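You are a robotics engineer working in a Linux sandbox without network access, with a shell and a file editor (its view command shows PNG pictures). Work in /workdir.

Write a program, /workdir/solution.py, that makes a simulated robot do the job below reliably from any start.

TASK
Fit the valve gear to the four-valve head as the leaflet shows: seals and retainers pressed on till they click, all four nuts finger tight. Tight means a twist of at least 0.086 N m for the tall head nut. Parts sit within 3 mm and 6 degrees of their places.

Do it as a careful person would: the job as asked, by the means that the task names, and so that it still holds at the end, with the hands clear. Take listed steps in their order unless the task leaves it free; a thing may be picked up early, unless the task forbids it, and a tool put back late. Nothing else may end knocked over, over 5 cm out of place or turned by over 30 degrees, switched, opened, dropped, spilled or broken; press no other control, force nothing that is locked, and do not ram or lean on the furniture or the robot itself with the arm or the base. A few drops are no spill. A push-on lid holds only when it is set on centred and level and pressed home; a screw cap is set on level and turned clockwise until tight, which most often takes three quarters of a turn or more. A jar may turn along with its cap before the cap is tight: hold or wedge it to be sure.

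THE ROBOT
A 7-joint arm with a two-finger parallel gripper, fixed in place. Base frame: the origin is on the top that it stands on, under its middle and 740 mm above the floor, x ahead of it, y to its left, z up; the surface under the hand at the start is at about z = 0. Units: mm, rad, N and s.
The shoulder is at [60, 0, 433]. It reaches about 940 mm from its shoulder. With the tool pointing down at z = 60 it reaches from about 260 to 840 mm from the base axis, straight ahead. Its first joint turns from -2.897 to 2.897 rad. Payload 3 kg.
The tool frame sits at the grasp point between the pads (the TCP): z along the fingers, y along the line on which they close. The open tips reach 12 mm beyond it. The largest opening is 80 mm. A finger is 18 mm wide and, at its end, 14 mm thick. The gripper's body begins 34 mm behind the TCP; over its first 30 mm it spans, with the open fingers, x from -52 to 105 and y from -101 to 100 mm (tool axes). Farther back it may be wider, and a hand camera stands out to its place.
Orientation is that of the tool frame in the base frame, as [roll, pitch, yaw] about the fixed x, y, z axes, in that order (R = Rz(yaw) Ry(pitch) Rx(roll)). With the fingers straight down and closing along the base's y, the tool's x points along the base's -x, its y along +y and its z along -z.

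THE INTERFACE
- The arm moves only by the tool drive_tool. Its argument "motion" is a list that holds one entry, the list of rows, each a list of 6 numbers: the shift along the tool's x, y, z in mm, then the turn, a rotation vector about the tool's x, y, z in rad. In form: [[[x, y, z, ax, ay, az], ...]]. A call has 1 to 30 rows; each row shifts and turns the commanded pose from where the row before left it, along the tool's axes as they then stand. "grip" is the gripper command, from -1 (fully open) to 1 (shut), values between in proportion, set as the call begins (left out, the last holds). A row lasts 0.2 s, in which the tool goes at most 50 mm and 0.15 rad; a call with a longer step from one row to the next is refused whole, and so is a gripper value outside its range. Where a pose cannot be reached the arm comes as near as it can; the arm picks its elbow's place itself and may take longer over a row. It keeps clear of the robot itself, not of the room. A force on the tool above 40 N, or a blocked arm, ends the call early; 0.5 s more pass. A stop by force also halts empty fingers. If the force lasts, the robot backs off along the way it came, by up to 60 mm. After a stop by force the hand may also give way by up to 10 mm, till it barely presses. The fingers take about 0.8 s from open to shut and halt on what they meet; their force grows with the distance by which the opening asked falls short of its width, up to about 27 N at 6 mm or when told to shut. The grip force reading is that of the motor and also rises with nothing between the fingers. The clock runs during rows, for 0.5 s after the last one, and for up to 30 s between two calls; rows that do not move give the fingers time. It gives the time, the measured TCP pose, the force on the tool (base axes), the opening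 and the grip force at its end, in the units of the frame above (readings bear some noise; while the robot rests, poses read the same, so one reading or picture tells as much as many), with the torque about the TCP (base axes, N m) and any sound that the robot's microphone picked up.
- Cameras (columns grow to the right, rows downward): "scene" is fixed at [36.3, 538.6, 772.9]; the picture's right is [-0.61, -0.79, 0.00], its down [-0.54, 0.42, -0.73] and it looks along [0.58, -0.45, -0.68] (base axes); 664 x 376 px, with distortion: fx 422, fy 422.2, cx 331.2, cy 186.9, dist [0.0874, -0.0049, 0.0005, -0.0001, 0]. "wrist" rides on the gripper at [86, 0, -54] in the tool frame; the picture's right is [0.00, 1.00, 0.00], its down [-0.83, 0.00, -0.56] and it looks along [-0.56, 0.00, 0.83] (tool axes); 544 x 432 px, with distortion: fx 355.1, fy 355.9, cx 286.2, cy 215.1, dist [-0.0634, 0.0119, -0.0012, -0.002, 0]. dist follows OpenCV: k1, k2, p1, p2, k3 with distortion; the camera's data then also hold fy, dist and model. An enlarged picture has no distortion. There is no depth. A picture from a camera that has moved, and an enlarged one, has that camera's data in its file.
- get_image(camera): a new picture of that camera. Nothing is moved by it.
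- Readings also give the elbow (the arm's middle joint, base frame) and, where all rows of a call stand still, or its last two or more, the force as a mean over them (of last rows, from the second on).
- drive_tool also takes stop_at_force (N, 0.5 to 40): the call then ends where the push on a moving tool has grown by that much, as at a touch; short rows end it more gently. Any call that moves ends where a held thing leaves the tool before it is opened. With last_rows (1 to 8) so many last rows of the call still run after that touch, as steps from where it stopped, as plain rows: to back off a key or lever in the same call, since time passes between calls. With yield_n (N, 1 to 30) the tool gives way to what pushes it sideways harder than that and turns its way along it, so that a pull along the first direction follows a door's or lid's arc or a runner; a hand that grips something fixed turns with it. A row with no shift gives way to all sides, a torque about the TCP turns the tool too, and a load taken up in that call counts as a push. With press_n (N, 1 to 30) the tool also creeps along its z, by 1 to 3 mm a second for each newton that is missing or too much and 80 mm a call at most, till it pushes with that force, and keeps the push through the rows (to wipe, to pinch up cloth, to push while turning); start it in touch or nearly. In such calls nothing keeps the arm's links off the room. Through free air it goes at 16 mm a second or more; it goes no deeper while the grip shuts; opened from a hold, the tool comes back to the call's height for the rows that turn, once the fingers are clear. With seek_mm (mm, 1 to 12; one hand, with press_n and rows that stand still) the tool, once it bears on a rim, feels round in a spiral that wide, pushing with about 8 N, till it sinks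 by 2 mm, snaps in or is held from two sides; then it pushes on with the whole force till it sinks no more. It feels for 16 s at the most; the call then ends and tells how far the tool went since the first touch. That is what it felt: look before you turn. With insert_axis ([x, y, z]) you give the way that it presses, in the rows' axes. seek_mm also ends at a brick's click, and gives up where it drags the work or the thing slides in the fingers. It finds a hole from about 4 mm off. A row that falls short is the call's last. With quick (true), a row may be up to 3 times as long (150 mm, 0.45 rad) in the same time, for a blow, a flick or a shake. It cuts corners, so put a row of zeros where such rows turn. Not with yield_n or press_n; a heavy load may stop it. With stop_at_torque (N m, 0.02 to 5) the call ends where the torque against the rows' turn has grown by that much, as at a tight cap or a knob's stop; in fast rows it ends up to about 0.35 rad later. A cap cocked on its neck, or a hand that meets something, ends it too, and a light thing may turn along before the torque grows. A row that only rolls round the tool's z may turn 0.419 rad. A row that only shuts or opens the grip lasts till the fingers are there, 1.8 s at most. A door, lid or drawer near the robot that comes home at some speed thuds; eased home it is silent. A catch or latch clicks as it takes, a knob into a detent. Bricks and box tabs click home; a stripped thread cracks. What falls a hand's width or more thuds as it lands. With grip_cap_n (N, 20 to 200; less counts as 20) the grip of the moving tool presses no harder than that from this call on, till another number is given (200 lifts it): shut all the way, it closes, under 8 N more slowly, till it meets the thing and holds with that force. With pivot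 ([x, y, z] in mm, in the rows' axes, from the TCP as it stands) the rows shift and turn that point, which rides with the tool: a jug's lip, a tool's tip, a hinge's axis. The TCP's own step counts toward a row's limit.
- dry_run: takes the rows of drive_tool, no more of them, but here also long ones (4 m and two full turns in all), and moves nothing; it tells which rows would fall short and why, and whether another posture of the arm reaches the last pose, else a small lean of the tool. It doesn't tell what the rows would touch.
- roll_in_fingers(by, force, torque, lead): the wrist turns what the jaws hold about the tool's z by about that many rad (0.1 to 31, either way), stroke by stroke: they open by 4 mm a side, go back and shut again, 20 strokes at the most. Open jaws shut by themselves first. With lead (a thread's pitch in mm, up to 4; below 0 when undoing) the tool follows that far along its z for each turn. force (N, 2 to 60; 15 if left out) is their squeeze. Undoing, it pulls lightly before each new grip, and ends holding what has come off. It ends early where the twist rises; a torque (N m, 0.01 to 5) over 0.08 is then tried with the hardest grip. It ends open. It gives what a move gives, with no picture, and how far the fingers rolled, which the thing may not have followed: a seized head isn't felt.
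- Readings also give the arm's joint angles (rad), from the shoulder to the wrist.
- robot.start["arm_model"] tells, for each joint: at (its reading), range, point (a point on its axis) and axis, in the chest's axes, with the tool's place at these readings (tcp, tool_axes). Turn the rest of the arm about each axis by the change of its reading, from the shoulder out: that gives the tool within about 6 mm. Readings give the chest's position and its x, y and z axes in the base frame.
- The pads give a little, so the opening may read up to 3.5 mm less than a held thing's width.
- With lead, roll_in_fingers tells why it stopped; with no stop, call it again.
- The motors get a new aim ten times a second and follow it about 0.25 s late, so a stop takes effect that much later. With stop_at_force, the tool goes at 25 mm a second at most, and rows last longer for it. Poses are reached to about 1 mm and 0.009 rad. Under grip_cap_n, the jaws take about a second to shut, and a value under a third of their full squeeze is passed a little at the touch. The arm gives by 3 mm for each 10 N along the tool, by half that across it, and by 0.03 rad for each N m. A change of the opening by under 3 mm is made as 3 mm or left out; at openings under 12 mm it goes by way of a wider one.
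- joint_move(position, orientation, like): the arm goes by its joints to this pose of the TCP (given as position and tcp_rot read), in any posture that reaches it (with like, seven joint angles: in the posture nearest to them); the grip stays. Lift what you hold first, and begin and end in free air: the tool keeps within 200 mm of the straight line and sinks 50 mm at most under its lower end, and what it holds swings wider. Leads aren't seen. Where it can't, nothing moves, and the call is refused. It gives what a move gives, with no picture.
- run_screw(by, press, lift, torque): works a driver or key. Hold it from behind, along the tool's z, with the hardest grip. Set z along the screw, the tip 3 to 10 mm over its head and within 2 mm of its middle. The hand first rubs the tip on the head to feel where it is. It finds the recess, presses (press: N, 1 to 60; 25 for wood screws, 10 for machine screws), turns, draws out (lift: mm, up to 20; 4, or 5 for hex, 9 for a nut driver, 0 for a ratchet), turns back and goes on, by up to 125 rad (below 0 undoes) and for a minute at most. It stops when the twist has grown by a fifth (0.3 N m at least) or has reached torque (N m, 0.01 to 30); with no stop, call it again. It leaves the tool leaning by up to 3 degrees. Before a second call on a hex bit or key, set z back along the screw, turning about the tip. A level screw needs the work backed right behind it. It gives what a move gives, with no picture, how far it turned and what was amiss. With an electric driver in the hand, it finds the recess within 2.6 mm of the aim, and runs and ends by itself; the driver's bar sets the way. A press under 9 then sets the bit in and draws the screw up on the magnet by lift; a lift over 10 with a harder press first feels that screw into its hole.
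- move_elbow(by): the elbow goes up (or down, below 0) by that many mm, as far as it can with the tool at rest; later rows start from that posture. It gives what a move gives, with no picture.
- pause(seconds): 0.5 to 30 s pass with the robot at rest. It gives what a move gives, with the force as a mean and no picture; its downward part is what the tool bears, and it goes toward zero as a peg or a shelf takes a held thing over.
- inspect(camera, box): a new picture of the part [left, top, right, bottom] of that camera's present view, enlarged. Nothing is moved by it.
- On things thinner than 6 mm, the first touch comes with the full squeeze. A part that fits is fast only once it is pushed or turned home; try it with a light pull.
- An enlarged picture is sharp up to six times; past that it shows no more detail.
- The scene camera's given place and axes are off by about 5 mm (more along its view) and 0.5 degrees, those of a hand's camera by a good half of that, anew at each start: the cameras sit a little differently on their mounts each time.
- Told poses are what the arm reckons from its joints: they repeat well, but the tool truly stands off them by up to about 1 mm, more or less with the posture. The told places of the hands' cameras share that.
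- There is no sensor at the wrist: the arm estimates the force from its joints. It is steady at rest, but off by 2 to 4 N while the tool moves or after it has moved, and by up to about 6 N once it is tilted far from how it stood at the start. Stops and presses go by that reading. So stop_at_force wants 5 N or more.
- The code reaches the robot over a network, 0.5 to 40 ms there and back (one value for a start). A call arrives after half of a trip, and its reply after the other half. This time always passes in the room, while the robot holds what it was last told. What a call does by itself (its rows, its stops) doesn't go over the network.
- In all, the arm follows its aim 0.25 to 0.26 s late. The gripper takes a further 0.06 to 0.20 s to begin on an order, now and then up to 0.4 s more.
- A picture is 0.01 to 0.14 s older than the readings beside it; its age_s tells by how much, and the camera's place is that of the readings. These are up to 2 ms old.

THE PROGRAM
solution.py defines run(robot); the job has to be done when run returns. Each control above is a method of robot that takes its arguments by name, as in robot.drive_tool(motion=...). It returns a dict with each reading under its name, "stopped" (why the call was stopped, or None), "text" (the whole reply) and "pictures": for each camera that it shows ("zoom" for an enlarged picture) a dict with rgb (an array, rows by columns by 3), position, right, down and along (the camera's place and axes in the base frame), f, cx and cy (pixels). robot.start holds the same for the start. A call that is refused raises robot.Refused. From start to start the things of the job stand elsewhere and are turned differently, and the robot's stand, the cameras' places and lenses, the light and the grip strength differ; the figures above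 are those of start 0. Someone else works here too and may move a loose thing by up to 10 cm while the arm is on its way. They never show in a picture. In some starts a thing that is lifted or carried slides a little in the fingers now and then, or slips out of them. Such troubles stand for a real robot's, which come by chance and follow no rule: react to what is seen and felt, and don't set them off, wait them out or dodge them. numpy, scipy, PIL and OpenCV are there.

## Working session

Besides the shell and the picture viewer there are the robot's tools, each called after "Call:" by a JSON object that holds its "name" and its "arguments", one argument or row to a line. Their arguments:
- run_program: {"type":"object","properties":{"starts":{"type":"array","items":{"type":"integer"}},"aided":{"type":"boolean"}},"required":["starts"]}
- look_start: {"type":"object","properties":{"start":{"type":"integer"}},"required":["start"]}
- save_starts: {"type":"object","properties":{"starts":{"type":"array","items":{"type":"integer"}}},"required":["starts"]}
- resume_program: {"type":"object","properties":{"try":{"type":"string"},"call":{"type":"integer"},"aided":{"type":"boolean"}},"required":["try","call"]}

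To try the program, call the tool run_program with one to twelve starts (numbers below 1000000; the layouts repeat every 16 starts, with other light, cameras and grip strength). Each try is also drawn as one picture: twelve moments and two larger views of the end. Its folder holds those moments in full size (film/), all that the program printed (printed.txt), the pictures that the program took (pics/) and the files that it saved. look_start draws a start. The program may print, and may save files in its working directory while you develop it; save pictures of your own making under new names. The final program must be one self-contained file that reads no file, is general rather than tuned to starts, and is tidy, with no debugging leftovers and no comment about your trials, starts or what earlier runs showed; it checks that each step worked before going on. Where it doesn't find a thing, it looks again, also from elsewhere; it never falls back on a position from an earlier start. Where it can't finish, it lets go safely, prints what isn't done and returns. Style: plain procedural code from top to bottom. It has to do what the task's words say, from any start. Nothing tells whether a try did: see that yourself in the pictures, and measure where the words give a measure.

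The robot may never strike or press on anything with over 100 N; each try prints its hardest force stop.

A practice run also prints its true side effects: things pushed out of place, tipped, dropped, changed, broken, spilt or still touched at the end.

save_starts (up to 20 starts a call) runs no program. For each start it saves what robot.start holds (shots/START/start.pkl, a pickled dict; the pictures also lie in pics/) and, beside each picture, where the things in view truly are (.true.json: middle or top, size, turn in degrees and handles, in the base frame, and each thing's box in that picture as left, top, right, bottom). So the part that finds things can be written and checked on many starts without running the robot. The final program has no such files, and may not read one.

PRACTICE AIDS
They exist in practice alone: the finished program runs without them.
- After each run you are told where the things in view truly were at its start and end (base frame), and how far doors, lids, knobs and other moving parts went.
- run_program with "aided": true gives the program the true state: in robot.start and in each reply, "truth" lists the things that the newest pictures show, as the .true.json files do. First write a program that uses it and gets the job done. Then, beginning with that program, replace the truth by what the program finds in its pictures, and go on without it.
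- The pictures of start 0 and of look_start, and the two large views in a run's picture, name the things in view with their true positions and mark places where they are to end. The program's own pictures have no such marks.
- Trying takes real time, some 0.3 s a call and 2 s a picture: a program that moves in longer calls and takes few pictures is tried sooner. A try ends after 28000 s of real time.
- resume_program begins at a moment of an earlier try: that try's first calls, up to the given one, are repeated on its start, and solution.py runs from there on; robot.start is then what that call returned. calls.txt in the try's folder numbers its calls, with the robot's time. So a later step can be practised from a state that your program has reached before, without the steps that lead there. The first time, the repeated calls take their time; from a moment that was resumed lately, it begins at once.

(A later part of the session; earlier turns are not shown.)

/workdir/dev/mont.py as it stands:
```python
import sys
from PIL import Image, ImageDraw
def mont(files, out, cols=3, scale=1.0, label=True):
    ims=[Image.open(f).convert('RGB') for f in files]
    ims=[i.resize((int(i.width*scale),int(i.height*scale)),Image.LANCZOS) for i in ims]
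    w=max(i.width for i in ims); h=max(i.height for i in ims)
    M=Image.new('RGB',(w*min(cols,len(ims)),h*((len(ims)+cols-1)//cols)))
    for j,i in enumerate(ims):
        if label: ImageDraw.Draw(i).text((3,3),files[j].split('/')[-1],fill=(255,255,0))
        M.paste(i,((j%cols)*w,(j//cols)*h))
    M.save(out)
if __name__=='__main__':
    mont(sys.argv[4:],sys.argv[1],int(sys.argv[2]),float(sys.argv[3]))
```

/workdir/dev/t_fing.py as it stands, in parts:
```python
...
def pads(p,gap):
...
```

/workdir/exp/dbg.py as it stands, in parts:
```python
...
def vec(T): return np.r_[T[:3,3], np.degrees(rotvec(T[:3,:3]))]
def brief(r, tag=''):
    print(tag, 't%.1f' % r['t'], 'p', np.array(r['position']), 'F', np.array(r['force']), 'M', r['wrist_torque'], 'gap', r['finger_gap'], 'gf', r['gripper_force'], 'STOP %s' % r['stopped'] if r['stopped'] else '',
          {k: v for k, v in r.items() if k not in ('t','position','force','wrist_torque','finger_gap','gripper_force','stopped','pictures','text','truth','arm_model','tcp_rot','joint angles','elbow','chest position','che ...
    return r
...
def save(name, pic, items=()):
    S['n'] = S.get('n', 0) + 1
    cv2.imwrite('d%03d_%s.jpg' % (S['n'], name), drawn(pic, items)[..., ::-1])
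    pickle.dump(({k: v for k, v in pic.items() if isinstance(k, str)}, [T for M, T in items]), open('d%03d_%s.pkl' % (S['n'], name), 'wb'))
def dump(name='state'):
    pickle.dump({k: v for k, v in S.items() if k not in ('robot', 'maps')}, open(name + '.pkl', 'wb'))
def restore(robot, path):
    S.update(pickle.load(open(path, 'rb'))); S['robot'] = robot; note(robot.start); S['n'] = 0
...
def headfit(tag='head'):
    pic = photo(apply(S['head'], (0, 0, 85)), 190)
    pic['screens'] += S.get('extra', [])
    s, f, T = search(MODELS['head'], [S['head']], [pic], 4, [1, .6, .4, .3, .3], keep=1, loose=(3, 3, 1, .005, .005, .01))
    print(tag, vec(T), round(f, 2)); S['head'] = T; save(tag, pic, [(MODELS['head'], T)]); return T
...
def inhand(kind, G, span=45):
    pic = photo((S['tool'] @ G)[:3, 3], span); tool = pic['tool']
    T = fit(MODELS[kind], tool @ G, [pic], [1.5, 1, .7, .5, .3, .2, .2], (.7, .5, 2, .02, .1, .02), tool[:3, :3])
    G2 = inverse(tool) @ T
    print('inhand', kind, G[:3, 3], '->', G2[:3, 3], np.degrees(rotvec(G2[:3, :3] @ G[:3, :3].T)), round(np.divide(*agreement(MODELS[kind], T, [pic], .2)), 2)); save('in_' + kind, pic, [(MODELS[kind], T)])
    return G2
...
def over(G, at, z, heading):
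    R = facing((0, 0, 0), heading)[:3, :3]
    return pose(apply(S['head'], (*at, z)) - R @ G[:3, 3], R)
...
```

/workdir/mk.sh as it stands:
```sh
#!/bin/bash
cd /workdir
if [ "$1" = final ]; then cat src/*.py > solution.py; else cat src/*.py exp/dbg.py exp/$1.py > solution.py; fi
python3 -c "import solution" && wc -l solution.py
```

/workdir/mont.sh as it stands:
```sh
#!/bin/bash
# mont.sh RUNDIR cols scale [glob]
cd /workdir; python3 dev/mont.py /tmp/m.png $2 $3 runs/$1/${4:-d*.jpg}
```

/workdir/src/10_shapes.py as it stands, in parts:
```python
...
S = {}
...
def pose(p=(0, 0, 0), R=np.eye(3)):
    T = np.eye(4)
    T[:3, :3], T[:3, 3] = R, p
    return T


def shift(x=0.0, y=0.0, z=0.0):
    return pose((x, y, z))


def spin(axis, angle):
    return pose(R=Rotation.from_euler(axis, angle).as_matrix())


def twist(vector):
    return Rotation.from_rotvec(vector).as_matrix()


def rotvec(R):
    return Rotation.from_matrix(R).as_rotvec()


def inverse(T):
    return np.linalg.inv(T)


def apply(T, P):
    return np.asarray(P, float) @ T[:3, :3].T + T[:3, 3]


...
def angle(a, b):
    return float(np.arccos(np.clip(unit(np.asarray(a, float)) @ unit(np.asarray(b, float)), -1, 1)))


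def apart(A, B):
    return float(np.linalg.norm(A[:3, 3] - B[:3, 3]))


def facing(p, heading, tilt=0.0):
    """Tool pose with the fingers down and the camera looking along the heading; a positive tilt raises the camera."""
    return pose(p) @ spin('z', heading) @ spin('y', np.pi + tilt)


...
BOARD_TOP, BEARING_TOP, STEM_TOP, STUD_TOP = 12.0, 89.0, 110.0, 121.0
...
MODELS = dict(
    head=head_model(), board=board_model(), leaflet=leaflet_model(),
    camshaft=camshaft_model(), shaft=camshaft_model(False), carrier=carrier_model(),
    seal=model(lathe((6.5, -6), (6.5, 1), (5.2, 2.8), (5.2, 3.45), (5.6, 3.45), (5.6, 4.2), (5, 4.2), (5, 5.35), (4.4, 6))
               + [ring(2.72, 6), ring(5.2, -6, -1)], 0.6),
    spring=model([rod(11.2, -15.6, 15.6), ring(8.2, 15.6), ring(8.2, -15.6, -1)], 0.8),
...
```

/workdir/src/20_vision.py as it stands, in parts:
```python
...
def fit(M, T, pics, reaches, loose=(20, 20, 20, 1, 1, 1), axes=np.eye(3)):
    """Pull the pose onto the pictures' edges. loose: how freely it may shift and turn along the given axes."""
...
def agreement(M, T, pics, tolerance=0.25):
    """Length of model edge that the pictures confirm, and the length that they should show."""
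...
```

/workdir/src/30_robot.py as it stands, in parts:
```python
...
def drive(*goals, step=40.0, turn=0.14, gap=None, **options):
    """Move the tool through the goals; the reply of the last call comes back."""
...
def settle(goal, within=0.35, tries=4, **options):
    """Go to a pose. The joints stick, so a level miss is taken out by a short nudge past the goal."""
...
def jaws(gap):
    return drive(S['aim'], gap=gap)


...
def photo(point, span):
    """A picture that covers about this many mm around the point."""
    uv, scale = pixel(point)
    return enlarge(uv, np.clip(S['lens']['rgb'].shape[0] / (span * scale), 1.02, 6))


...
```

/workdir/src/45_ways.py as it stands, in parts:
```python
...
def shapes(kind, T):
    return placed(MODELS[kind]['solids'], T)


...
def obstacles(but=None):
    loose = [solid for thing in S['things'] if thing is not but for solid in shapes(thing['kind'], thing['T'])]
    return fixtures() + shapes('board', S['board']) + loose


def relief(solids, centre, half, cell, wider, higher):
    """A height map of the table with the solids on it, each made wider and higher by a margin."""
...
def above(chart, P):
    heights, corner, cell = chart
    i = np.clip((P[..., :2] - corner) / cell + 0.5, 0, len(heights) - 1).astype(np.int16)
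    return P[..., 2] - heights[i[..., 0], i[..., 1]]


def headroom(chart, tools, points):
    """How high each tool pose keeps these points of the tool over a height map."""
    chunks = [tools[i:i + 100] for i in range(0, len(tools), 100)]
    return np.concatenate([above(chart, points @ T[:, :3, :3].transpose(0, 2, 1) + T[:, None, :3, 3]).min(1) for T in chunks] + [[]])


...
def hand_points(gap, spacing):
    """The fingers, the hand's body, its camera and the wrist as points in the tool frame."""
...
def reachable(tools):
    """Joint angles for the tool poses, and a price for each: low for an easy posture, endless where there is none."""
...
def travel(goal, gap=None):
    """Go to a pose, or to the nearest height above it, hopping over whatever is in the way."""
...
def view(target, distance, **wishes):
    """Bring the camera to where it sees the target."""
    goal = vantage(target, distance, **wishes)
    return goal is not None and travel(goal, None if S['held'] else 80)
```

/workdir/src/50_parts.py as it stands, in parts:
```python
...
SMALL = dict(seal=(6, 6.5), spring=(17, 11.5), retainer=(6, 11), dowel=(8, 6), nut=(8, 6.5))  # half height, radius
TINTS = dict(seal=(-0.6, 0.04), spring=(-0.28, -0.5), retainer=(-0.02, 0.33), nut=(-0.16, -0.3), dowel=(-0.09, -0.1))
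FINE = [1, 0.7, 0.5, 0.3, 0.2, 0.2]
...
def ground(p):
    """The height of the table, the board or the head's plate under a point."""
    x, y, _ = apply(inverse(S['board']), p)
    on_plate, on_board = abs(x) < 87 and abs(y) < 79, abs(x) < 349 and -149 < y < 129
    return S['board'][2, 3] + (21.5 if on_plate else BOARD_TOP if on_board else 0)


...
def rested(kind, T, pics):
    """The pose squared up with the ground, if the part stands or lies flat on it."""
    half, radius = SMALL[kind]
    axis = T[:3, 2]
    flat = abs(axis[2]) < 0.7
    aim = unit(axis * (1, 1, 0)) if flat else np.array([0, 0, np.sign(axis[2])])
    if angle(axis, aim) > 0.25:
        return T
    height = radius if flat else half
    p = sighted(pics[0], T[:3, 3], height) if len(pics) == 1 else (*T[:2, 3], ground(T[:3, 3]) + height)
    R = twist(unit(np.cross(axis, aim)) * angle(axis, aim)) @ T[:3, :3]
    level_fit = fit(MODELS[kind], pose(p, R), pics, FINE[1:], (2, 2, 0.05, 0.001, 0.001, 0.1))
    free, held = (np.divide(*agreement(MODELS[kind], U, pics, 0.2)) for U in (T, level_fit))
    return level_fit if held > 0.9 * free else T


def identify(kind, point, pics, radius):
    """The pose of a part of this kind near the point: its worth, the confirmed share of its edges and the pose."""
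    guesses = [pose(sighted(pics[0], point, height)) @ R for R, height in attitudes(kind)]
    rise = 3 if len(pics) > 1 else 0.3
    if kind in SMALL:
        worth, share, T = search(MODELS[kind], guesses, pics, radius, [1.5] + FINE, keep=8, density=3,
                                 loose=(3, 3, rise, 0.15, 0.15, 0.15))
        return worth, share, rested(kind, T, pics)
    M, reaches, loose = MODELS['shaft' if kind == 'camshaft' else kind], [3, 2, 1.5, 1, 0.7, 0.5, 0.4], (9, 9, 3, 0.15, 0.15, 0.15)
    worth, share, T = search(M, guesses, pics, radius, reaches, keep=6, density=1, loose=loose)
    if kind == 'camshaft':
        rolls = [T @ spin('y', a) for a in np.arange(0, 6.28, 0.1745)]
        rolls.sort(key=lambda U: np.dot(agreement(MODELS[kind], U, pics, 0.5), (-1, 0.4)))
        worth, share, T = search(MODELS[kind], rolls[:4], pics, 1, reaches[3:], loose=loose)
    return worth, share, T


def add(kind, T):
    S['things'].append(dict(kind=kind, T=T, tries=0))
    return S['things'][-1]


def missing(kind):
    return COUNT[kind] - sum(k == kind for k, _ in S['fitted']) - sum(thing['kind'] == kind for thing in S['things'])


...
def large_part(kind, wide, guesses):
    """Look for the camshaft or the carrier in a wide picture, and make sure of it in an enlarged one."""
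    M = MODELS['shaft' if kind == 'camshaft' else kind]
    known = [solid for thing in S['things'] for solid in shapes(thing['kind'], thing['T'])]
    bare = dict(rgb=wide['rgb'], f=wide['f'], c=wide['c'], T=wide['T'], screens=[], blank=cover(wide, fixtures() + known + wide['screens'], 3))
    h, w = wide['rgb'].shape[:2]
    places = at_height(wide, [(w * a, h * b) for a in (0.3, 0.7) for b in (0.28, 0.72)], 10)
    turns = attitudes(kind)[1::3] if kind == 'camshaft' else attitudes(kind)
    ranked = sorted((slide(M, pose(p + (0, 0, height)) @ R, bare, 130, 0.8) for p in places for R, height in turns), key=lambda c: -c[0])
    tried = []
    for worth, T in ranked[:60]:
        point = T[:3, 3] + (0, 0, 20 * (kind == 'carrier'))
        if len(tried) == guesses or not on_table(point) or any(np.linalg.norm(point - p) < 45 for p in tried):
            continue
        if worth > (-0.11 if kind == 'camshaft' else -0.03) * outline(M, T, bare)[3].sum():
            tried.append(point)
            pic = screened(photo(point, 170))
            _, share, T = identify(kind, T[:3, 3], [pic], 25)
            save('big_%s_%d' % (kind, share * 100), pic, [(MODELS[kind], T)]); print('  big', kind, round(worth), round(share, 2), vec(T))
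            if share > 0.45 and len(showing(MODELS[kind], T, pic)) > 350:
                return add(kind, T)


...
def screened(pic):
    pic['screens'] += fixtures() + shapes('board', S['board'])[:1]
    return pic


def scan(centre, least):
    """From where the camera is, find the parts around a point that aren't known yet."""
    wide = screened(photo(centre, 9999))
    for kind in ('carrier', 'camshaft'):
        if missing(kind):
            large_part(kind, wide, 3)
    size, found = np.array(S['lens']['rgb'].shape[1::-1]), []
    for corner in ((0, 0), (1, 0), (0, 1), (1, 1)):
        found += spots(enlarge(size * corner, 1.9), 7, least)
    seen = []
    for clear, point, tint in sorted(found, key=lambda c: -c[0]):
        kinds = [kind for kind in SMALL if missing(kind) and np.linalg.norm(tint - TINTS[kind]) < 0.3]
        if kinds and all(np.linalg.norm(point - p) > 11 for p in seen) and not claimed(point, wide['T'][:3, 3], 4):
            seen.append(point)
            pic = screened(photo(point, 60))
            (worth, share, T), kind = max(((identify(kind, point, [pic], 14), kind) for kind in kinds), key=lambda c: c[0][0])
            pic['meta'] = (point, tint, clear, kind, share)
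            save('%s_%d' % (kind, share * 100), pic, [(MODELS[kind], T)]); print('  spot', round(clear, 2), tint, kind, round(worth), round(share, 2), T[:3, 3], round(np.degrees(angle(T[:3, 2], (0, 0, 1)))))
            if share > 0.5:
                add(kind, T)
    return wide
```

View /tmp/m.png

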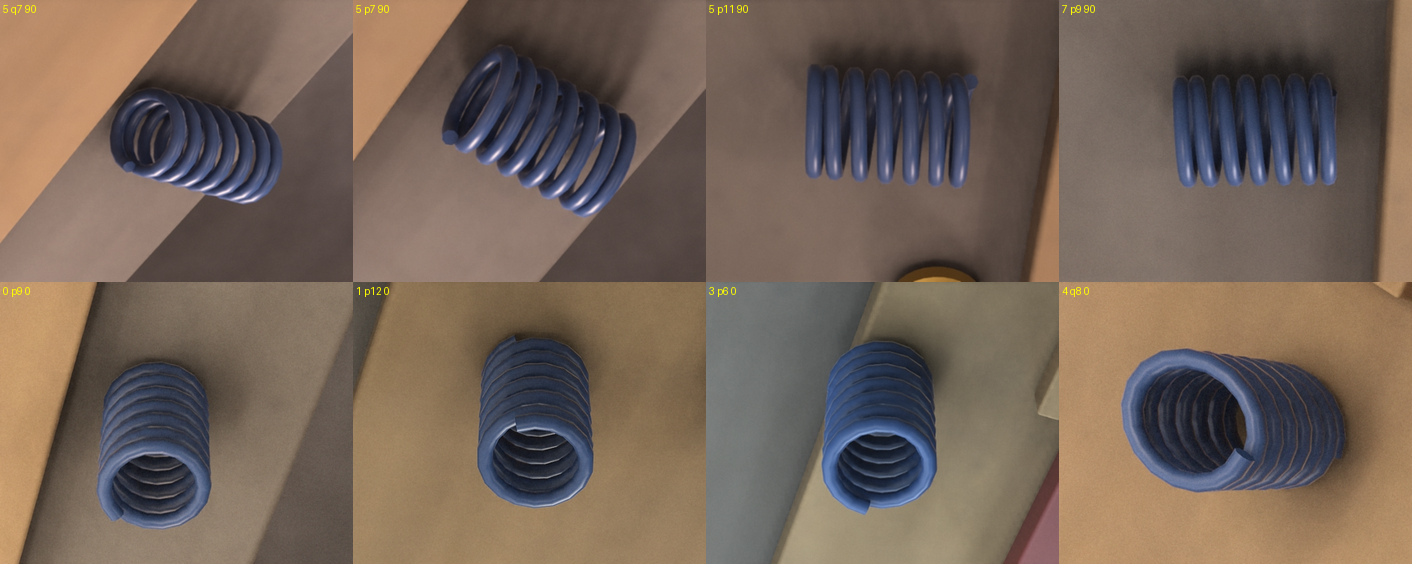

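```bash
cd /workdir && python3 - <<'E'
s=open('src/50_parts.py').read()
s=s.replace("wide = screened(photo(centre, 9999))","wide = photo(centre, 9999)")
s=s.replace("TINTS = dict(seal=(-0.6, 0.04), spring=(-0.28, -0.5), retainer=(-0.02, 0.33), nut=(-0.16, -0.3), dowel=(-0.09, -0.1))",
"TINTS = dict(seal=(-0.68, 0.08), spring=(-0.3, -0.52), retainer=(0.03, 0.4), nut=(-0.15, -0.28), dowel=(-0.08, -0.1))\nSURE = dict(seal=0.55, spring=0.42, retainer=0.55, camshaft=0.45, dowel=0.55, carrier=0.5, nut=0.58)  # share of edges")
s=s.replace("""        kinds = [kind for kind in SMALL if missing(kind) and np.linalg.norm(tint - TINTS[kind]) < 0.3]
""","""        off = {kind: np.linalg.norm(tint - TINTS[kind]) for kind in SMALL}
        kinds = [kind for kind in SMALL if missing(kind) and off[kind] < min(0.35, min(off.values()) + 0.16)]
""")
s=s.replace("if share > 0.5:\n","if share > SURE[kind]:\n").replace("if share > 0.45 and len","if share > SURE[kind] and len")
a=s.index("    level_fit = fit("); b=s.index("def identify")
s=s[:a]+'''    if len(pics) > 1 and abs(p[2] - T[2, 3]) > 3:
        return T
    return fit(MODELS[kind], pose(p, R), pics, FINE, (2, 2, 0.05, 0.001, 0.001, 0.1))


'''+s[b:]
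s=s.replace("abs(x) < 349 and -149 < y < 129","abs(x) < 351 and -151 < y < 131")
s=s.replace("        return worth, share, rested(kind, T, pics)","        return worth, share, rested(kind, T, pics)")
open('src/50_parts.py','w').write(s)
E
./mk.sh e4
```

```text
1018 solution.py
```

Call:
{"name": "run_program", "arguments": {
  "starts": [0]
}}

```text
start 0: the program ran to its end; ended at 45 s after 50 calls; force stops 0; side effects: none; picture: runs/014_start0/film.png
truly, at the start (base frame, mm): valve spring middle [702.0, 180.0, 17.0], turned -33.0 degrees; valve spring middle [625.0, -116.0, 29.0], turned -119.0 degrees; valve spring middle [875.0, -5.0, 29.0], turned 36.0 degrees; valve spring middle [555.0, 153.0, 29.0], turned -93.0 degrees; camshaft middle [404.0, 48.0, 32.0], turned 172.0 degrees; hollow dowel middle [240.0, 52.0, 20.0], turned -64.0 degrees; hollow dowel middle [471.0, 123.0, 20.0], turned 87.0 degrees; rocker carrier middle [275.0, -40.0, 32.0], turned 180.0 degrees; stem seal middle [436.0, 132.0, 18.0], turned -91.0 degrees; spring retainer middle [783.0, -74.0, 18.0], turned 55.0 degrees; stem seal middle [567.0, -108.0, 18.0], turned 160.0 degrees; spring retainer middle [737.0, -110.0, 18.0], turned 154.0 degrees; stem seal middle [877.0, -96.0, 18.0], turned -39.0 degrees; spring retainer middle [507.0, -115.0, 18.0], turned 158.0 degrees; stem seal middle [832.0, -115.0, 18.0], turned -5.0 degrees; spring retainer middle [796.0, 48.0, 18.0], turned -61.0 degrees
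truly, at the end (base frame, mm): valve spring middle [702.0, 180.0, 17.0], turned -33.0 degrees; valve spring middle [625.0, -116.0, 29.0], turned -119.0 degrees; valve spring middle [875.0, -5.0, 29.0], turned 36.0 degrees; valve spring middle [555.0, 153.0, 29.0], turned -93.0 degrees; camshaft middle [404.0, 48.0, 32.0], turned 172.0 degrees; hollow dowel middle [240.0, 52.0, 20.0], turned -64.0 degrees; hollow dowel middle [471.0, 123.0, 20.0], turned 87.0 degrees; rocker carrier middle [275.0, -40.0, 32.0], turned 180.0 degrees; stem seal middle [436.0, 132.0, 18.0], turned -91.0 degrees; spring retainer middle [783.0, -74.0, 18.0], turned 55.0 degrees; stem seal middle [567.0, -108.0, 18.0], turned 160.0 degrees; spring retainer middle [737.0, -110.0, 18.0], turned 154.0 degrees; stem seal middle [877.0, -96.0, 18.0], turned -39.0 degrees; spring retainer middle [507.0, -115.0, 18.0], turned 158.0 degrees; stem seal middle [832.0, -115.0, 18.0], turned -5.0 degrees; spring retainer middle [796.0, 48.0, 18.0], turned -61.0 degrees
cal True
head [538.91  10.09   0.65   0.02   0.03 179.99]
leaflet [-43.73 204.4    0.02  -0.    -0.    -6.63]
view True [ 0.28  0.27 -0.12  1.89 -0.3   1.48 -0.52] cpu 3.2010036250000002
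  big carrier 295 0.79 [274.05 -39.1   12.52   0.69  -0.24 179.97]
  big camshaft 42 0.63 [402.52  44.11  33.6    4.36   4.04 171.32]
  spot 1.15 [-0.71  0.09] seal 93 0.85 [435.18 132.67  18.64] 0
  spot 1.13 [-0.27 -0.53] spring 37 0.66 [ 624.03 -114.99   29.65] 0
  spot 1.12 [-0.71  0.1 ] seal 90 0.82 [874.21 -94.5   18.64] 0
  spot 1.05 [0.1 0.6] retainer 87 0.86 [793.96  48.67  18.64] 0
  spot 1.0 [-0.58  0.07] seal 93 0.85 [ 565.9  -106.71   18.64] 0
  spot 1.0 [-0.71  0.08] seal 90 0.83 [ 829.56 -113.48   18.64] 0
  spot 0.93 [-0.14 -0.29] nut 50 0.75 [344.4  -69.91  19.15] 90
  spot 0.93 [-0.11 -0.27] nut 52 0.73 [201.14  80.96  19.15] 90
  spot 0.88 [0.08 0.54] retainer 83 0.83 [780.88 -72.71  18.64] 0
  spot 0.86 [0.06 0.46] retainer 89 0.86 [ 735.16 -108.49   18.65] 0
  spot 0.84 [-0.1  -0.25] nut 64 0.83 [336.21 154.77  19.15] 90
  spot 0.82 [-0.31 -0.53] spring 45 0.65 [554.02 153.42  29.64] 0
  spot 0.78 [-0.31 -0.55] spring 41 0.62 [700.   179.88  17.64] 0
  spot 0.62 [-0.16 -0.23] dowel 7 0.46 [576.37 141.54  18.65] 90
  spot 0.58 [-0.06 -0.04] dowel 49 0.74 [239.11  52.92  20.65] 0
  spot 0.51 [-0.19 -0.17] nut -7 0.35 [ 506.2  -116.76   20.4 ] 153
  spot 0.42 [-0.04 -0.02] dowel 45 0.74 [470.19 123.73  20.65] 0
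  spot 0.41 [-0.16 -0.29] nut 49 0.75 [515.13 149.65  19.14] 90
  spot 0.24 [0.05 0.06] retainer -36 0.17 [403.25 -66.94  20.21] 35
view True [ 0.16 -0.36 -0.17  2.62 -0.05  1.47  0.04] cpu 28.434785833
  spot 0.67 [-0.    0.35] retainer 96 0.9 [ 506.18 -113.61   18.65] 0
view True [-0.08  0.72 -0.19  1.24  0.71  1.4   1.13] cpu 29.922663297
  spot 1.04 [-0.26 -0.5 ] spring 65 0.8 [874.85  -5.6   29.64] 0
missing {} cpu 30.954865409
```

```bash
cd /workdir
cat > src/60_grasp.py <<'E'
# ---------------------------------------------------------------- taking parts and setting them down

# For fitting: the height of the finger tips over the part's origin, the width there, and the headings in the part's frame.
GRIPS = dict(seal=(-3.5, 13, range(0, 360, 10)), spring=(3, 23, range(0, 360, 10)), retainer=(2.2, 13, range(0, 360, 10)),
             dowel=(2, 12, range(0, 360, 10)), nut=(-2, 13, range(0, 360, 60)), camshaft=(13.6, 70.6, (0, 180)),
             carrier=(30.5, 17.1, (90, 270)))
TILTS = np.radians([-32, -25, -20, -15, -10, -5, 0, 5, 10, 15, 20, 25, 30, 35, 40, 45, 50])


def clasp(point, heading, tilt, x, z):
    """The tool in a part's frame, holding it so that this point of it is at x, z between the pads."""
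    return facing(point, np.radians(heading), np.radians(tilt)) @ shift(-x, 0, -z)


def fitting_grips(kind):
    tips, width, headings = GRIPS[kind]
    if kind == 'camshaft':
        return [(clasp((0, 0, 0), h, t, 0, 12 + tips), width) for h in headings for t in (0, -10, 10)]
    return [(clasp((0, 0, tips), h, 0, 0, 12), width) for h in headings]


def other_grips(kind, T):
    """Grips by which a part can be moved to a better place or turned over."""
    if kind == 'camshaft':
        return ([(spin('y', np.radians(roll)) @ clasp((0, -2, 0), h, t, 0, 7), 26) for roll in range(0, 360, 10)
                 for h in (90, 270) for t in range(-30, 31, 10)]
                + [(clasp((0, 0, 0), h, t, 0, 12 + GRIPS[kind][0]), 70.6) for h in (0, 180) for t in range(0, 360, 5)])
    if kind == 'carrier':
        return [(clasp((0, 0, 34), h, t, 0, z), width) for h, width in ((90, 17.1), (270, 17.1), (0, 55.4), (180, 55.4))
                for t in range(-50, 51, 10) for z in (7, 9)]
    half, radius = SMALL[kind]
    up = T[2, :3]
    F = spin('z', np.arctan2(up[1], up[0]) if np.hypot(*up[:2]) > 0.05 else 0) @ shift(z=-1.25 * (kind == 'retainer'))
    out = []
    for E, width, headings in ((F, 2 * radius + 1.5 * (kind == 'nut'), range(0, 360, 15)), (F @ spin('x', np.pi / 2), 2 * half, (0, 180))):
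        for H in (E @ clasp((0, 0, 0), h, t, 0, 0) for h in headings for t in range(0, 360, 5)):
            if up @ H[:3, 2] < -0.62 and abs(up @ H[:3, 1]) < 0.45:
                out += [(H @ shift(-x, 0, -z), width) for x in (-4, -2, 0, 2, 4) for z in (5, 7, 9)]
    return out


def opening(width):
    return min(width + 8, 80)


def rate(thing, grips, price):
    """The best of these grips that the arm can take without touching anything else: price, grip, width and index."""
    T = thing['T']
    tools, widths = T @ np.array([H for H, _ in grips]), np.array([width for _, width in grips])
    price = np.where(tools[:, 2, 2] < -0.62, price + 6 * tools[:, 2, 1] ** 2, np.inf)
    others, own = obstacles(thing), relief(shapes(thing['kind'], T), T[:3, 3], 260, 1, 0.3, 0)[0]
    for margin, spacing, fine in ((0.6, 30, np.inf), (0.6, 2.5, np.inf), (2, 2.5, 2.0), (4, 2.5, 0.8), (7, 2.5, 0.3)):
        heights, corner, cell = relief(others, T[:3, 3], 260, 1, margin, 1.0)
        for width in set(widths):
            i = np.flatnonzero(np.isfinite(price) & (widths == width))
            clear = headroom((np.maximum(heights, own), corner, cell), tools[i], hand_points(opening(width), spacing)) > 0
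            price[i[~clear]] += fine
        if margin == 0.6 and spacing == 2.5:
            ranked = np.argsort(price)
            price[ranked[700:]] = np.inf
            i = np.flatnonzero(np.isfinite(price))
            if not len(i):
                break
            price[i] += reachable(tools[i])[1] + 0.3 * np.minimum(reachable(shift(z=45) @ tools[i])[1], 5)
    best = price.argmin()
    return price[best], grips[best][0], widths[best], best


def outcomes(kind, grips):
    """For each grip the best way to set the part down: what remains to be done then, the tool's tilt and its height."""
    G = inverse(np.array([H for H, _ in grips]))
    corners = np.concatenate([c for _, c in MODELS[kind]['solids']])[::3]
    hand, left, heights = hand_points(30, 30), [], []
    for tilt in TILTS:
        up = facing((0, 0, 0), 0, tilt)[2]
        row = up @ G
        low, floor = (row[:, :3] @ corners.T).min(1) + row[:, 3], (hand @ up[:3]).min() - 1
        lean = np.degrees(np.arccos(np.clip(row[:, 2], -1, 1)))
        if kind in ('spring', 'dowel'):
            lean = np.minimum(lean, 180 - lean)
        if kind == 'camshaft':
            todo = lean / 40 + (row[:, 1] / 0.1) ** 2
        else:
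            rests = ((0, 35, 0), (129, 12, 4), (180, 15, 7)) if kind == 'retainer' else ((0, 14, 0), (90, 12, 4), (180, 14, 7))
            todo = np.min([more + ((lean - at) / within) ** 2 for at, within, more in rests], 0)
        left.append(todo + (np.maximum(low - floor, 0) / 2.5) ** 2 + 0.3 * tilt ** 2)
        heights.append(-np.minimum(low, floor))
    best = np.argmin(left, 0)
    return np.min(left, 0), TILTS[best], np.array(heights)[best, np.arange(len(best))]


def plan(thing, seat):
    """How to take a part: straight to its seat if it can be, else to a free place where it will stand better."""
    kind, T = thing['kind'], thing['T']
    if kind in ('spring', 'dowel') and T[2, 2] < 0:
        T = thing['T'] = T @ spin('x', np.pi)
    grips = fitting_grips(kind)
    price = np.array([approach(kind, seat, inverse(H))[0] for H, _ in grips]) if kind == 'camshaft' else np.zeros(len(grips))
    price, H, width, _ = rate(thing, grips, price)
    if price < 4:
        return dict(price=price, H=H, width=width, tilt=None)
    grips = other_grips(kind, T)
    left, tilts, heights = outcomes(kind, grips)
    depth = inverse(np.array([H for H, _ in grips]))[:, [0, 2], 3]
    extra = 0.01 * depth[:, 0] ** 2 + 0.05 * depth[:, 1] if kind in SMALL else 0.5 * np.array([width > 50 for _, width in grips])
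    other, H2, width2, i = rate(thing, grips, left + extra)
    if price <= other + 4:
        return dict(price=price, H=H, width=width, tilt=None)
    return dict(price=other + 4, H=H2, width=width2, tilt=tilts[i], height=heights[i])


def approach(kind, seat, G):
    """The tool pose that holds the part in its seat, of those that the part's symmetry allows, with its price."""
    goal = S['head'] @ seat
    if kind in SMALL:
        goal = goal @ spin('z', np.arctan2(G[1, 0], G[0, 0]) + np.pi / 2)
    turns = (0,) if kind == 'camshaft' else (0, np.pi)
    tools = np.array([goal @ spin('z', a) @ inverse(G) for a in turns])
    price = reachable(shift(z=30) @ tools)[1]
    return price.min(), tools[price.argmin()]


def examine(thing, radius=14):
    """Look closely at a part from above. False if it isn't there."""
    kind = thing['kind']
    middle = thing['T'][:3, 3] + (0, 0, 20 * (kind == 'carrier'))
    if not view(middle, 170 if kind in SMALL else 240, by=0.15):
        return False
    thing['pics'] = [closeup(thing, radius)]
    _, share, T = identify(kind, thing['T'][:3, 3], thing['pics'], radius)
    save('ex_%s_%d' % (kind, share * 100), thing['pics'][0], [(MODELS[kind], T)]); print('  examine', kind, round(share, 2), T[:3, 3], T[:3, 3] - thing['T'][:3, 3], round(np.degrees(angle(T[:3, 2], (0, 0, 1)))))
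    if share > SURE[kind]:
        thing['T'] = T
    return share > SURE[kind]


def closeup(thing, radius):
    kind = thing['kind']
    span = 2 * radius + (30 if kind == 'spring' else 20 if kind in SMALL else 115)
    pic = screened(photo(thing['T'][:3, 3] + (0, 0, 20 * (kind == 'carrier')), span))
    pic['screens'] += [solid for other in S['things'] if other is not thing for solid in shapes(other['kind'], other['T'])]
    return pic


def take(thing, seat):
    """Plan a grip, check the part's place from just above it and pick it up. The plan comes back, or None."""
    kind = thing['kind']
    way = plan(thing, seat)
    for _ in range(3):
        print('  plan', round(way['price'], 2), 'width', way['width'], 'tool z', (thing['T'] @ way['H'])[:3, 2], 'G', inverse(way['H'])[:3, 3], 'set', way['tilt'] and np.degrees(way['tilt']))
        if not np.isfinite(way['price']):
            return None
        tool = thing['T'] @ way['H']
        if not travel(shift(z=28) @ tool, opening(way['width'])):
            return None
        pics = [closeup(thing, 10), thing['pics'][0]]
        _, _, T = identify(kind, thing['T'][:3, 3], pics, 6)
        share = np.divide(*agreement(MODELS[kind], T, pics[:1], 0.25))
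        save('hov_%s_%d' % (kind, share * 100), pics[0], [(MODELS[kind], T)]); print('  hover', round(share, 2), T[:3, 3] - thing['T'][:3, 3], round(np.degrees(angle(T[:3, 2], (0, 0, 1)))))
        if share < SURE[kind]:
            return None
        thing['T'] = alike(kind, T, thing['T'])
        goal = thing['T'] @ way['H']
        if apart(goal, tool) < 2 and np.linalg.norm(rotvec(goal[:3, :3] @ tool[:3, :3].T)) < 0.06:
            break
        way = plan(thing, seat)
    else:
        return None
    settle(shift(z=20) @ goal)
    reply = settle(goal, step=5, stop_at_force=10); brief(reply, '  down'); print('  miss', vec(inverse(goal) @ S['tool']))
    if reply['stopped'] and apart(S['tool'], goal) > 2:
        drive(shift(z=28) @ goal)
        return None
    G = inverse(S['tool']) @ thing['T']
    if kind in SMALL:
        G[1, 3] = 0
    brief(jaws(10 if kind == 'seal' else 0), '  shut')
    S['things'] = [other for other in S['things'] if other is not thing]
    S['held'] = dict(thing, G=G)
    brief(drive(shift(z=12) @ goal, step=4), '  lift')
    return way


def alike(kind, T, model_pose):
    """Of the poses that look the same as T, the nearest to the given one."""
    count = dict(camshaft=1, carrier=2, nut=6).get(kind, 360)
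    flips = [np.eye(4)] + [spin('x', np.pi)] * (kind in ('spring', 'dowel'))
    turns = twist(np.outer(np.arange(count) * 2 * np.pi / count, (0, 0, 1)))
    options = np.concatenate([(T @ F)[:3, :3] @ turns for F in flips])
    return pose(T[:3, 3], options[np.sum(options * model_pose[:3, :3], (1, 2)).argmax()])


def free_place(way):
    """A tool pose that sets the held part down on a clear part of the board, where it is easy to take again."""
    held = S['held']
    G, big = held['G'], held['kind'] not in SMALL
    places = np.array([(x, y, BOARD_TOP) for x in range(-300, 301, 15) for y in range(-110, 96, 15)], float)
    edge = np.minimum(349 - np.abs(places[:, 0]), 139 - np.abs(places[:, 1] + 10))
    places = apply(S['board'], places)
    heights, corner, cell = relief(obstacles(), S['board'][:3, 3], 420, 3, 1, 0)
    room = cv2.distanceTransform((heights < S['board'][2, 3] + BOARD_TOP + 2).astype(np.uint8), cv2.DIST_L2, 5) * cell
    room = -above((room, corner, cell), places * (1, 1, 0))
    price = np.maximum((100 if big else 70) - np.minimum(room, edge + 15), 0) / 10
    price += (np.maximum(np.abs(np.hypot(places[:, 0] - 60, places[:, 1]) - 480) - 90, 0) / 60) ** 2
    price += (np.linalg.norm(places - S['tool'][:3, 3], axis=1) + np.linalg.norm(places - S['head'][:3, 3], axis=1)) / 400
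    price += [sum(1.5 * (np.linalg.norm(p - q) < 50) for q in S['used']) for p in places]
    ranked = [i for i in np.argsort(price) if room[i] > (66 if big else 24) and edge[i] > (60 if big else 20)][:25]
    tools, prices = [], []
    for i in ranked:
        for heading in np.radians(np.arange(0, 360, 15)):
            T = facing(places[i] + (0, 0, way['height']), heading, way['tilt'])
            tools.append(pose(np.r_[-(T[:3, :3] @ G[:3, 3])[:2], 0]) @ T)
            prices.append(price[i] + (big and 0.5 * angle((T @ G)[:3, 1], S['head'][:3, 1])))
    if not tools:
        return None
    tools = np.array(tools)
    Q, price = reachable(tools)
    price += prices + 0.2 * np.abs(Q - S['joints']).max(1)
    chart = relief(obstacles(), S['board'][:3, 3], 600, 2, 6, 0.5)
    price[headroom(chart, tools, hand_points(opening(way['width']), 5)) < 0] = np.inf
    return tools[price.argmin()] if np.isfinite(price.min()) else None


def set_down(way):
    """Put the held part on a free place and let go of it."""
    goal = free_place(way)
    print('  place', vec(inverse(S['head']) @ goal @ S['held']['G']))
    travel(shift(z=15) @ goal)
    brief(drive(shift(z=0.3) @ goal, step=4, stop_at_force=7), '  set')
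    held, S['held'] = S['held'], None
    thing = add(held['kind'], S['tool'] @ held['G'])
    thing['tries'] = held['tries'] + 1
    S['used'].append(thing['T'][:3, 3])
    jaws(opening(way['width']))
    drive(shift(z=35) @ S['aim'], step=10)
    return thing


E
cat >> exp/dbg.py <<'E'
def get(kind, seat, near=None):
    for k in range(6):
        things = [t for t in S['things'] if t['kind'] == kind]
        thing = things[0] if k == 0 and near is None else min(things, key=lambda t: np.linalg.norm(t['T'][:2, 3] - near))
        t0 = time.process_time()
        if examine(thing, 25 if thing['tries'] else 14):
            way = take(thing, seat); print('  cpu', round(time.process_time() - t0, 1))
            if way and way['tilt'] is None: return way
            if way:
                near = set_down(way)['T'][:2, 3]; continue
        print('LOST'); near = thing['T'][:2, 3]; S['things'] = [t for t in S['things'] if t is not thing]
        view(thing['T'][:3, 3], 400); scan(thing['T'][:3, 3], 0.22)
def hover(kind, seat, z, heading=None):
    G = S['held']['G']
    price, tool = approach(kind, seat, G)
    if heading is not None: tool = over(G, seat[:2, 3], seat[2, 3], np.arctan2(*S['head'][1::-1, 0]) + heading)
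    travel(shift(z=z) @ tool); S['extra'] = shapes(kind, S['tool'] @ G) + [s for k, T in S['fitted'] for s in shapes(k, S['head'] @ T)]
    H0 = S['head']; headfit(); G2 = S['held']['G'] = inhand(kind, G, 45 if kind in SMALL else 130)
    tool = S['head'] @ inverse(H0) @ tool
    if kind in SMALL: return pose((tool @ G)[:3, 3] - (tool @ G2)[:3, 3]) @ tool
    return tool @ G @ inverse(G2)
def down(tool, zs, force):
    for z in zs:
        r = brief(drive(shift(z=z) @ tool, step=3, stop_at_force=force), '  z%.1f' % z); print('      at', apply(inverse(S['head']), (S['tool'] @ S['held']['G'])[:3, 3]))
        if r['stopped']: break
    return r
def leave(kind, seat, gap, span=60):
    brief(jaws(gap), '  open'); S['held'] = None; drive(shift(z=45) @ S['aim'], step=15)
    check(kind, seat, span); S['fitted'].append((kind, seat))
def check(kind, seat, span=60):
    T0 = S['head'] @ seat; pic = screened(photo(T0[:3, 3], span)); best = []
    for dz in range(-4, 22, 2):
        T = fit(MODELS[kind], T0 @ shift(z=dz), [pic], FINE, (.3, .3, 2, .01, .01, .1), T0[:3, :3]); best.append((np.divide(*agreement(MODELS[kind], T, [pic])), T))
    f, T = max(best, key=lambda c: c[0]); print('  check', round(f, 2), vec(inverse(S['head']) @ T)); save('chk_' + kind, pic, [(MODELS[kind], T)])
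E
cat > exp/e5.py <<'E'
def run(robot):
    restore(robot, '/workdir/runs/014_start0/state.pkl'); S['used'] = []
    for kind, z, near in (('seal', 82.3, (874, -94)), ('spring', 83.3, (875, -5)), ('retainer', 103, (506, -113))):
        seat = shift(33, 15, z); print(kind)
        way = get(kind, seat, near)
        tool = hover(kind, seat, 110 + SMALL[kind][0] + 25 - z)
        settle(shift(z=113 + SMALL[kind][0] - z) @ tool)
        if kind == 'seal':
            down(tool, (28, 20, 6), 10); brief(jaws(0)); down(tool, (-4,), 30)
        if kind == 'spring': down(tool, (20, 1, -3), 8)
        if kind == 'retainer': down(tool, (9, 5, 2, 0, -2, -4, -6, -8), 25)
        leave(kind, seat, opening(way['width']))
    dump()
E
./mk.sh e5
```

```text
1284 solution.py
```

Call:
{"name": "resume_program", "arguments": {
  "try": "014_start0",
  "call": 50
}}

```text
start 0: the program ran to its end; ended at 288 s after 168 calls; force stops 0; side effects: none; picture: runs/015_start0/film.png
truly, at the start (base frame, mm): valve spring middle [702.0, 180.0, 17.0], turned -33.0 degrees; valve spring middle [625.0, -116.0, 29.0], turned -119.0 degrees; valve spring middle [875.0, -5.0, 29.0], turned 36.0 degrees; valve spring middle [555.0, 153.0, 29.0], turned -93.0 degrees; camshaft middle [404.0, 48.0, 32.0], turned 172.0 degrees; hollow dowel middle [240.0, 52.0, 20.0], turned -64.0 degrees; hollow dowel middle [471.0, 123.0, 20.0], turned 87.0 degrees; rocker carrier middle [275.0, -40.0, 32.0], turned 180.0 degrees; stem seal middle [436.0, 132.0, 18.0], turned -91.0 degrees; spring retainer middle [783.0, -74.0, 18.0], turned 55.0 degrees; stem seal middle [567.0, -108.0, 18.0], turned 160.0 degrees; spring retainer middle [737.0, -110.0, 18.0], turned 154.0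 degrees; stem seal middle [877.0, -96.0, 18.0], turned -39.0 degrees; spring retainer middle [507.0, -115.0, 18.0], turned 158.0 degrees; stem seal middle [832.0, -115.0, 18.0], turned -5.0 degrees; spring retainer middle [796.0, 48.0, 18.0], turned -61.0 degrees
truly, at the end (base frame, mm): valve spring middle [702.0, 180.0, 17.0], turned -33.0 degrees; valve spring middle [625.0, -116.0, 29.0], turned -119.0 degrees; valve spring middle [507.0, -5.0, 84.0], turned 66.0 degrees; valve spring middle [555.0, 153.0, 29.0], turned -93.0 degrees; camshaft middle [404.0, 48.0, 32.0], turned 172.0 degrees; hollow dowel middle [240.0, 52.0, 20.0], turned -64.0 degrees; hollow dowel middle [471.0, 123.0, 20.0], turned 87.0 degrees; rocker carrier middle [275.0, -40.0, 32.0], turned 180.0 degrees; stem seal middle [436.0, 132.0, 18.0], turned -91.0 degrees; spring retainer middle [783.0, -74.0, 18.0], turned 55.0 degrees; stem seal middle [567.0, -108.0, 18.0], turned 160.0 degrees; spring retainer middle [507.0, -115.0, 18.0], turned 158.0 degrees; stem seal middle [832.0, -115.0, 18.0], turned -5.0 degrees; spring retainer middle [507.0, -5.0, 104.0], turned -140.0 degrees; tall head nut middle [516.0, 149.0, 19.0], turned -157.0 degrees; tall head nut middle [337.0, 154.0, 19.0], turned -137.0 degrees
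  0.18]
retainer
  examine retainer 0.89 [ 507.07 -115.18   18.64] [ 0.88 -1.57 -0.01] 0
  plan 0.0 width 13 tool z [ 0. -0. -1.] G [ 0.  -0.  14.2] set None
  hover 0.48 [-0.01  0.01  0.  ] 0
  cpu 3.0
LOST
  examine retainer 0.88 [ 736.17 -109.48   18.64] [ 1.02 -0.99 -0.  ] 0
  plan 0.0 width 13 tool z [-0.  0. -1.] G [ 0.   0.  14.2] set None
  hover 0.37 [ 0. -0. -0.] 0
  cpu 3.1
LOST
  spot 1.01 [0.07 0.51] retainer 91 0.87 [ 505.67 -114.66   18.65] 0
  examine retainer 0.85 [782.37 -73.55  18.64] [ 1.49 -0.84 -0.  ] 0
  plan 0.0 width 13 tool z [-0. -0. -1.] G [ 0.   0.  14.2] set None
  hover 0.3 [-0. -0. -0.] 0
  cpu 3.0
LOST
  examine retainer 0.78 [795.16  47.78  18.64] [ 1.2  -0.89 -0.  ] 0
  plan 0.0 width 13 tool z [-0. -0. -1.] G [ 0.   0.  14.2] set None
  hover 0.79 [ 0.04 -0.05 -0.01] 0
  down t270.0 p [795.3  47.9  33.1] F [ 0.6 -0.8  1.3] M [0.37, 0.04, -0.03] gap 20.7 gf 0.1  
  miss [-0.19 -0.03 -0.27 -0.09 -0.12  0.35]
  shut t271.1 p [795.4  47.7  32.6] F [ 0.3 -1.   0.7] M [0.37, 0.04, -0.15] gap 12.4 gf 26.6  
  lift t272.2 p [795.7  47.7  44.7] F [-1.   0.3  0. ] M [0.21, -0.05, -0.19] gap 12.4 gf 26.7  
  cpu 3.0
head [ 539.58   10.08    0.25   -0.48   -0.03 -179.96] 0.75
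inhand retainer [ 0.22  0.   14.47] -> [-0.19  0.16 14.63] [-0.11  0.03  0.01] 0.91
  z9.0 t280.4 p [507.2  -4.8 127.2] F [-1.  -1.1  1.7] M [0.13, -0.16, -0.02] gap 12.4 gf 26.6  
      at [ 32.84  14.75 112.14]
  z5.0 t281.3 p [507.2  -4.6 123. ] F [-0.9 -0.4 -0.7] M [-0.03, -0.04, 0.1] gap 12.4 gf 27.4  
      at [ 32.82  14.55 107.94]
  z2.0 t282.1 p [507.2  -4.6 120.3] F [-1.5 -0.9  1. ] M [0.03, -0.11, 0.01] gap 12.4 gf 27.0  
      at [ 32.81  14.55 105.24]
  z0.0 t282.8 p [507.2  -4.6 120.1] F [-2.6 -1.   5.1] M [0.03, -0.11, 0.0] gap 12.4 gf 27.0  
      at [ 32.81  14.54 105.04]
  z-2.0 t283.5 p [507.3  -4.6 119.9] F [-4.7 -1.  10.9] M [0.03, -0.07, 0.0] gap 12.4 gf 26.8  
      at [ 32.7   14.54 104.84]
  z-4.0 t284.2 p [507.3  -4.6 119.9] F [-4.9 -2.2 15.7] M [0.02, -0.07, 0.0] gap 12.4 gf 26.7  
      at [ 32.66  14.55 104.84]
  z-6.0 t285.0 p [507.2  -4.9 119.5] F [-5.7 -2.3 18.3] M [0.01, -0.05, 0.01] gap 12.4 gf 26.7  
      at [ 32.76  14.85 104.44]
  z-8.0 t285.7 p [507.4  -4.9 118. ] F [-5.1 -1.4 19. ] M [-0.06, 0.11, -0.09] gap 12.6 gf 26.8  {'heard': 'snap'}
      at [ 32.57  14.85 102.94]
  open t287.0 p [507.4  -4.9 117.9] F [-0.2 -0.1  0.2] M [-0.03, 0.02, -0.07] gap 20.6 gf 0.1  
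  check 0.88 [ 33.03  14.85 104.05   0.02   0.16  -1.87]
```

```bash
cd /workdir && sed -n 1,62p runs/015_start0/printed.txt | cut -c1-170; ls runs/015_start0 | grep jpg | tr '\n' ' '; ./mont.sh 015_start0 4 0.6 'd*hov*.jpg'
```

```text
seal
  examine seal 0.9 [876.31 -96.7   18.64] [ 2.1 -2.2 -0. ] 0
  plan 5.32 width 13.0 tool z [ 0.34  0.   -0.94] G [ 0. -0.  9.] set -20.0
  hover 0.79 [-1.02  0.9  -0.02] 0
  down t67.2 p [872.3 -96.   27.2] F [0.2 0.  0.6] M [0.18, 0.03, -0.01] gap 21.1 gf 0.0  
  miss [-0.12 -0.18 -0.08 -0.01  0.18  0.22]
  shut t68.2 p [872.4 -96.1  27.2] F [0.2 0.  0.5] M [0.16, 0.03, -0.01] gap 10.8 gf 5.3  
  lift t69.3 p [872.1 -95.9  39. ] F [ 1.8 -0.3 -0.5] M [0.13, 0.12, -0.1] gap 10.8 gf 5.3  
  cpu 3.8
  place [-165.     40.     17.89   -0.22   -0.06  -29.79]
  set t77.5 p [705.3 -32.7  27.6] F [-0.3  0.3 -0.6] M [0.02, -0.05, -0.13] gap 10.9 gf 5.6  
  examine seal 0.88 [702.65 -28.88  18.64] [-1.12  1.21 -0.39] 0
  plan 0.0 width 13 tool z [-0. -0. -1.] G [-0.  -0.   8.5] set None
  hover 0.86 [-0.23  0.35 -0.  ] 0
  down t104.8 p [702.3 -29.1  26.9] F [-1.   0.8 -0.6] M [-0.06, -0.09, 0.13] gap 21.1 gf 0.1  
  miss [ 0.46 -0.36  0.24 -0.09  0.    0.22]
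  shut t105.7 p [702.3 -29.1  26.8] F [-0.9  0.7 -0.6] M [-0.06, -0.08, 0.13] gap 10.9 gf 5.6  
  lift t106.8 p [702.7 -29.3  39.5] F [-0.8 -1.  -0.5] M [0.13, -0.02, -0.05] gap 10.9 gf 5.7  
  cpu 3.5
head [ 539.93   10.03    0.74   -0.01    0.16 -179.86] 0.82
inhand seal [-0.46  0.    8.26] -> [-0.6   0.42  9.1 ] [ 0.05  0.54 -0.01] 0.59
  z28.0 t120.5 p [506.9  -5.1 121. ] F [ 1.4 -0.7  3.6] M [0.19, 0.01, -0.09] gap 11.2 gf 6.8  
      at [ 32.5   15.22 111.18]
  z20.0 t121.6 p [506.9  -5.4 119.8] F [ 0.6 -1.3  0.7] M [0.15, 0.03, -0.08] gap 11.8 gf 7.7 STOP stopped in row 3: the force on the tool changed by as much as was asked
      at [ 32.51  15.53 109.98]
 t122.5 p [506.9  -5.4 119.9] F [ 0.6 -1.6  0.8] M [0.15, 0.03, -0.08] gap 11.5 gf 26.6  
  z-4.0 t125.2 p [506.8  -4.7  89.4] F [ 1.4 -1.   2.2] M [-0.13, 0.02, 0.05] gap 11.5 gf 26.9  
      at [32.53 14.91 79.59]
  open t126.2 p [505.7  -4.   88.1] F [-0.1  0.4  0.2] M [-0.06, 0.08, 0.06] gap 21.6 gf 0.1  
  check 0.76 [32.93 15.05 83.66  0.02  0.01 -0.23]
spring
  examine spring 0.76 [874.57  -6.27  29.65] [-0.28 -0.67  0.  ] 0
  plan 4.4 width 23.0 tool z [ 0.42 -0.   -0.91] G [0. 0. 5.] set -25.0
  hover 0.47 [-1.98  1.63  0.  ] 0
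  plan 4.38 width 23.0 tool z [ 0.42  0.   -0.91] G [0. 0. 5.] set -25.0
  hover 0.48 [-0.07  0.07  0.  ] 0
  down t155.7 p [870.4  -4.9  35.6] F [-0.2  1.1 -0.4] M [-0.08, -0.17, -0.12] gap 30.8 gf 0.0  
  miss [-0.59 -0.32 -1.29  0.3  -0.1  -0.28]
  shut t156.6 p [870.4  -5.   35.7] F [-0.3  1.3 -0.2] M [-0.11, -0.15, -0.13] gap 22.6 gf 27.2  
  lift t157.8 p [870.2  -4.6  47.8] F [-0.3  0.7 -1.6] M [-0.11, -0.13, -0.2] gap 22.6 gf 26.7  
  cpu 7.4
  place [-164.11  -49.68   25.95    0.45   -0.18  -30.26]
  set t165.4 p [705.9  58.4  35.8] F [-0.3  0.7  5.3] M [0.16, -0.12, -0.07] gap 22.6 gf 26.8  
  examine spring 0.73 [703.19  61.12  29.64] [-1.66  0.89 -0.2 ] 0
  plan 0.0 width 23 tool z [-0. -0. -1.] G [ 0.  0. 15.] set None
  hover 0.63 [-0.6   0.59 -0.  ] 0
  down t184.6 p [702.7  61.7  45.1] F [-1.3  0.  -0.2] M [0.13, -0.27, -0.03] gap 31.3 gf 0.1  
  miss [-0.04 -0.1  -0.46  0.43  0.23  0.  ]
  shut t185.7 p [702.7  61.7  45.1] F [-1.2  0.4 -0.4] M [0.1, -0.22, -0.02] gap 22.3 gf 26.9  
  lift t186.9 p [702.1  61.7  57.7] F [-1.1 -0.8 -0.3] M [0.01, -0.34, -0.07] gap 22.3 gf 26.3  
  cpu 2.7
head [539.89   9.82   0.4    0.24   0.1  179.98] 0.81
inhand spring [-0.02  0.   15.46] -> [-0.82  0.21 16.49] [ 0.08  1.73 -0.04] 0.69
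  z20.0 t200.8 p [506.1  -4.6 120.7] F [0.  1.4 0. ] M [-0.01, -0.02, -0.08] gap 22.3 gf 27.3  
      at [ 33.4   14.93 103.7 ]
  z1.0 t202.7 p [505.9  -4.1 101.7] F [ 2.8  0.8 -1.2] M [0.12, 0.02, 0.11] gap 22.3 gf 27.2  
      at [33.52 14.39 84.7 ]
  z-3.0 t203.9 p [506.1  -4.7 100.3] F [1.3 2.4 1. ] M [-0.08, -0.01, 0.15] gap 22.3 gf 27.7 STOP stopped in row 2: the force on the tool changed by as much as was asked;
      at [33.34 15.01 83.3 ]
  open t204.8 p [505.4  -5.6 100.3] F [ 0.2  1.3 -0.5] M [-0.02, -0.01, 0.11] gap 31.3 gf 0.0  
  check 0.72 [33.06 15.   81.43 -0.   -0.04  0.18]
retainer
d001_ex_seal_90.jpg d002_hov_seal_79.jpg d003_ex_seal_88.jpg d004_hov_seal_86.jpg d005_head.jpg d006_in_seal.jpg d007_chk_seal.jpg d008_ex_spring_76.jpg d009_hov_spring_46.jpg d010_hov_spring_48.jpg d011_ex_spring_73.jpg d012_hov_spring_63.jpg d013_head.jpg d014_in_spring.jpg d015_chk_spring.jpg d016_ex_retainer_88.jpg d017_hov_retainer_48.jpg d018_ex_retainer_87.jpg d019_hov_retainer_37.jpg d020_retainer_86.jpg d021_ex_retainer_84.jpg d022_hov_retainer_30.jpg d023_ex_retainer_77.jpg d024_hov_retainer_79.jpg d025_head.jpg d026_in_retainer.jpg d027_chk_retainer.jpg 
```

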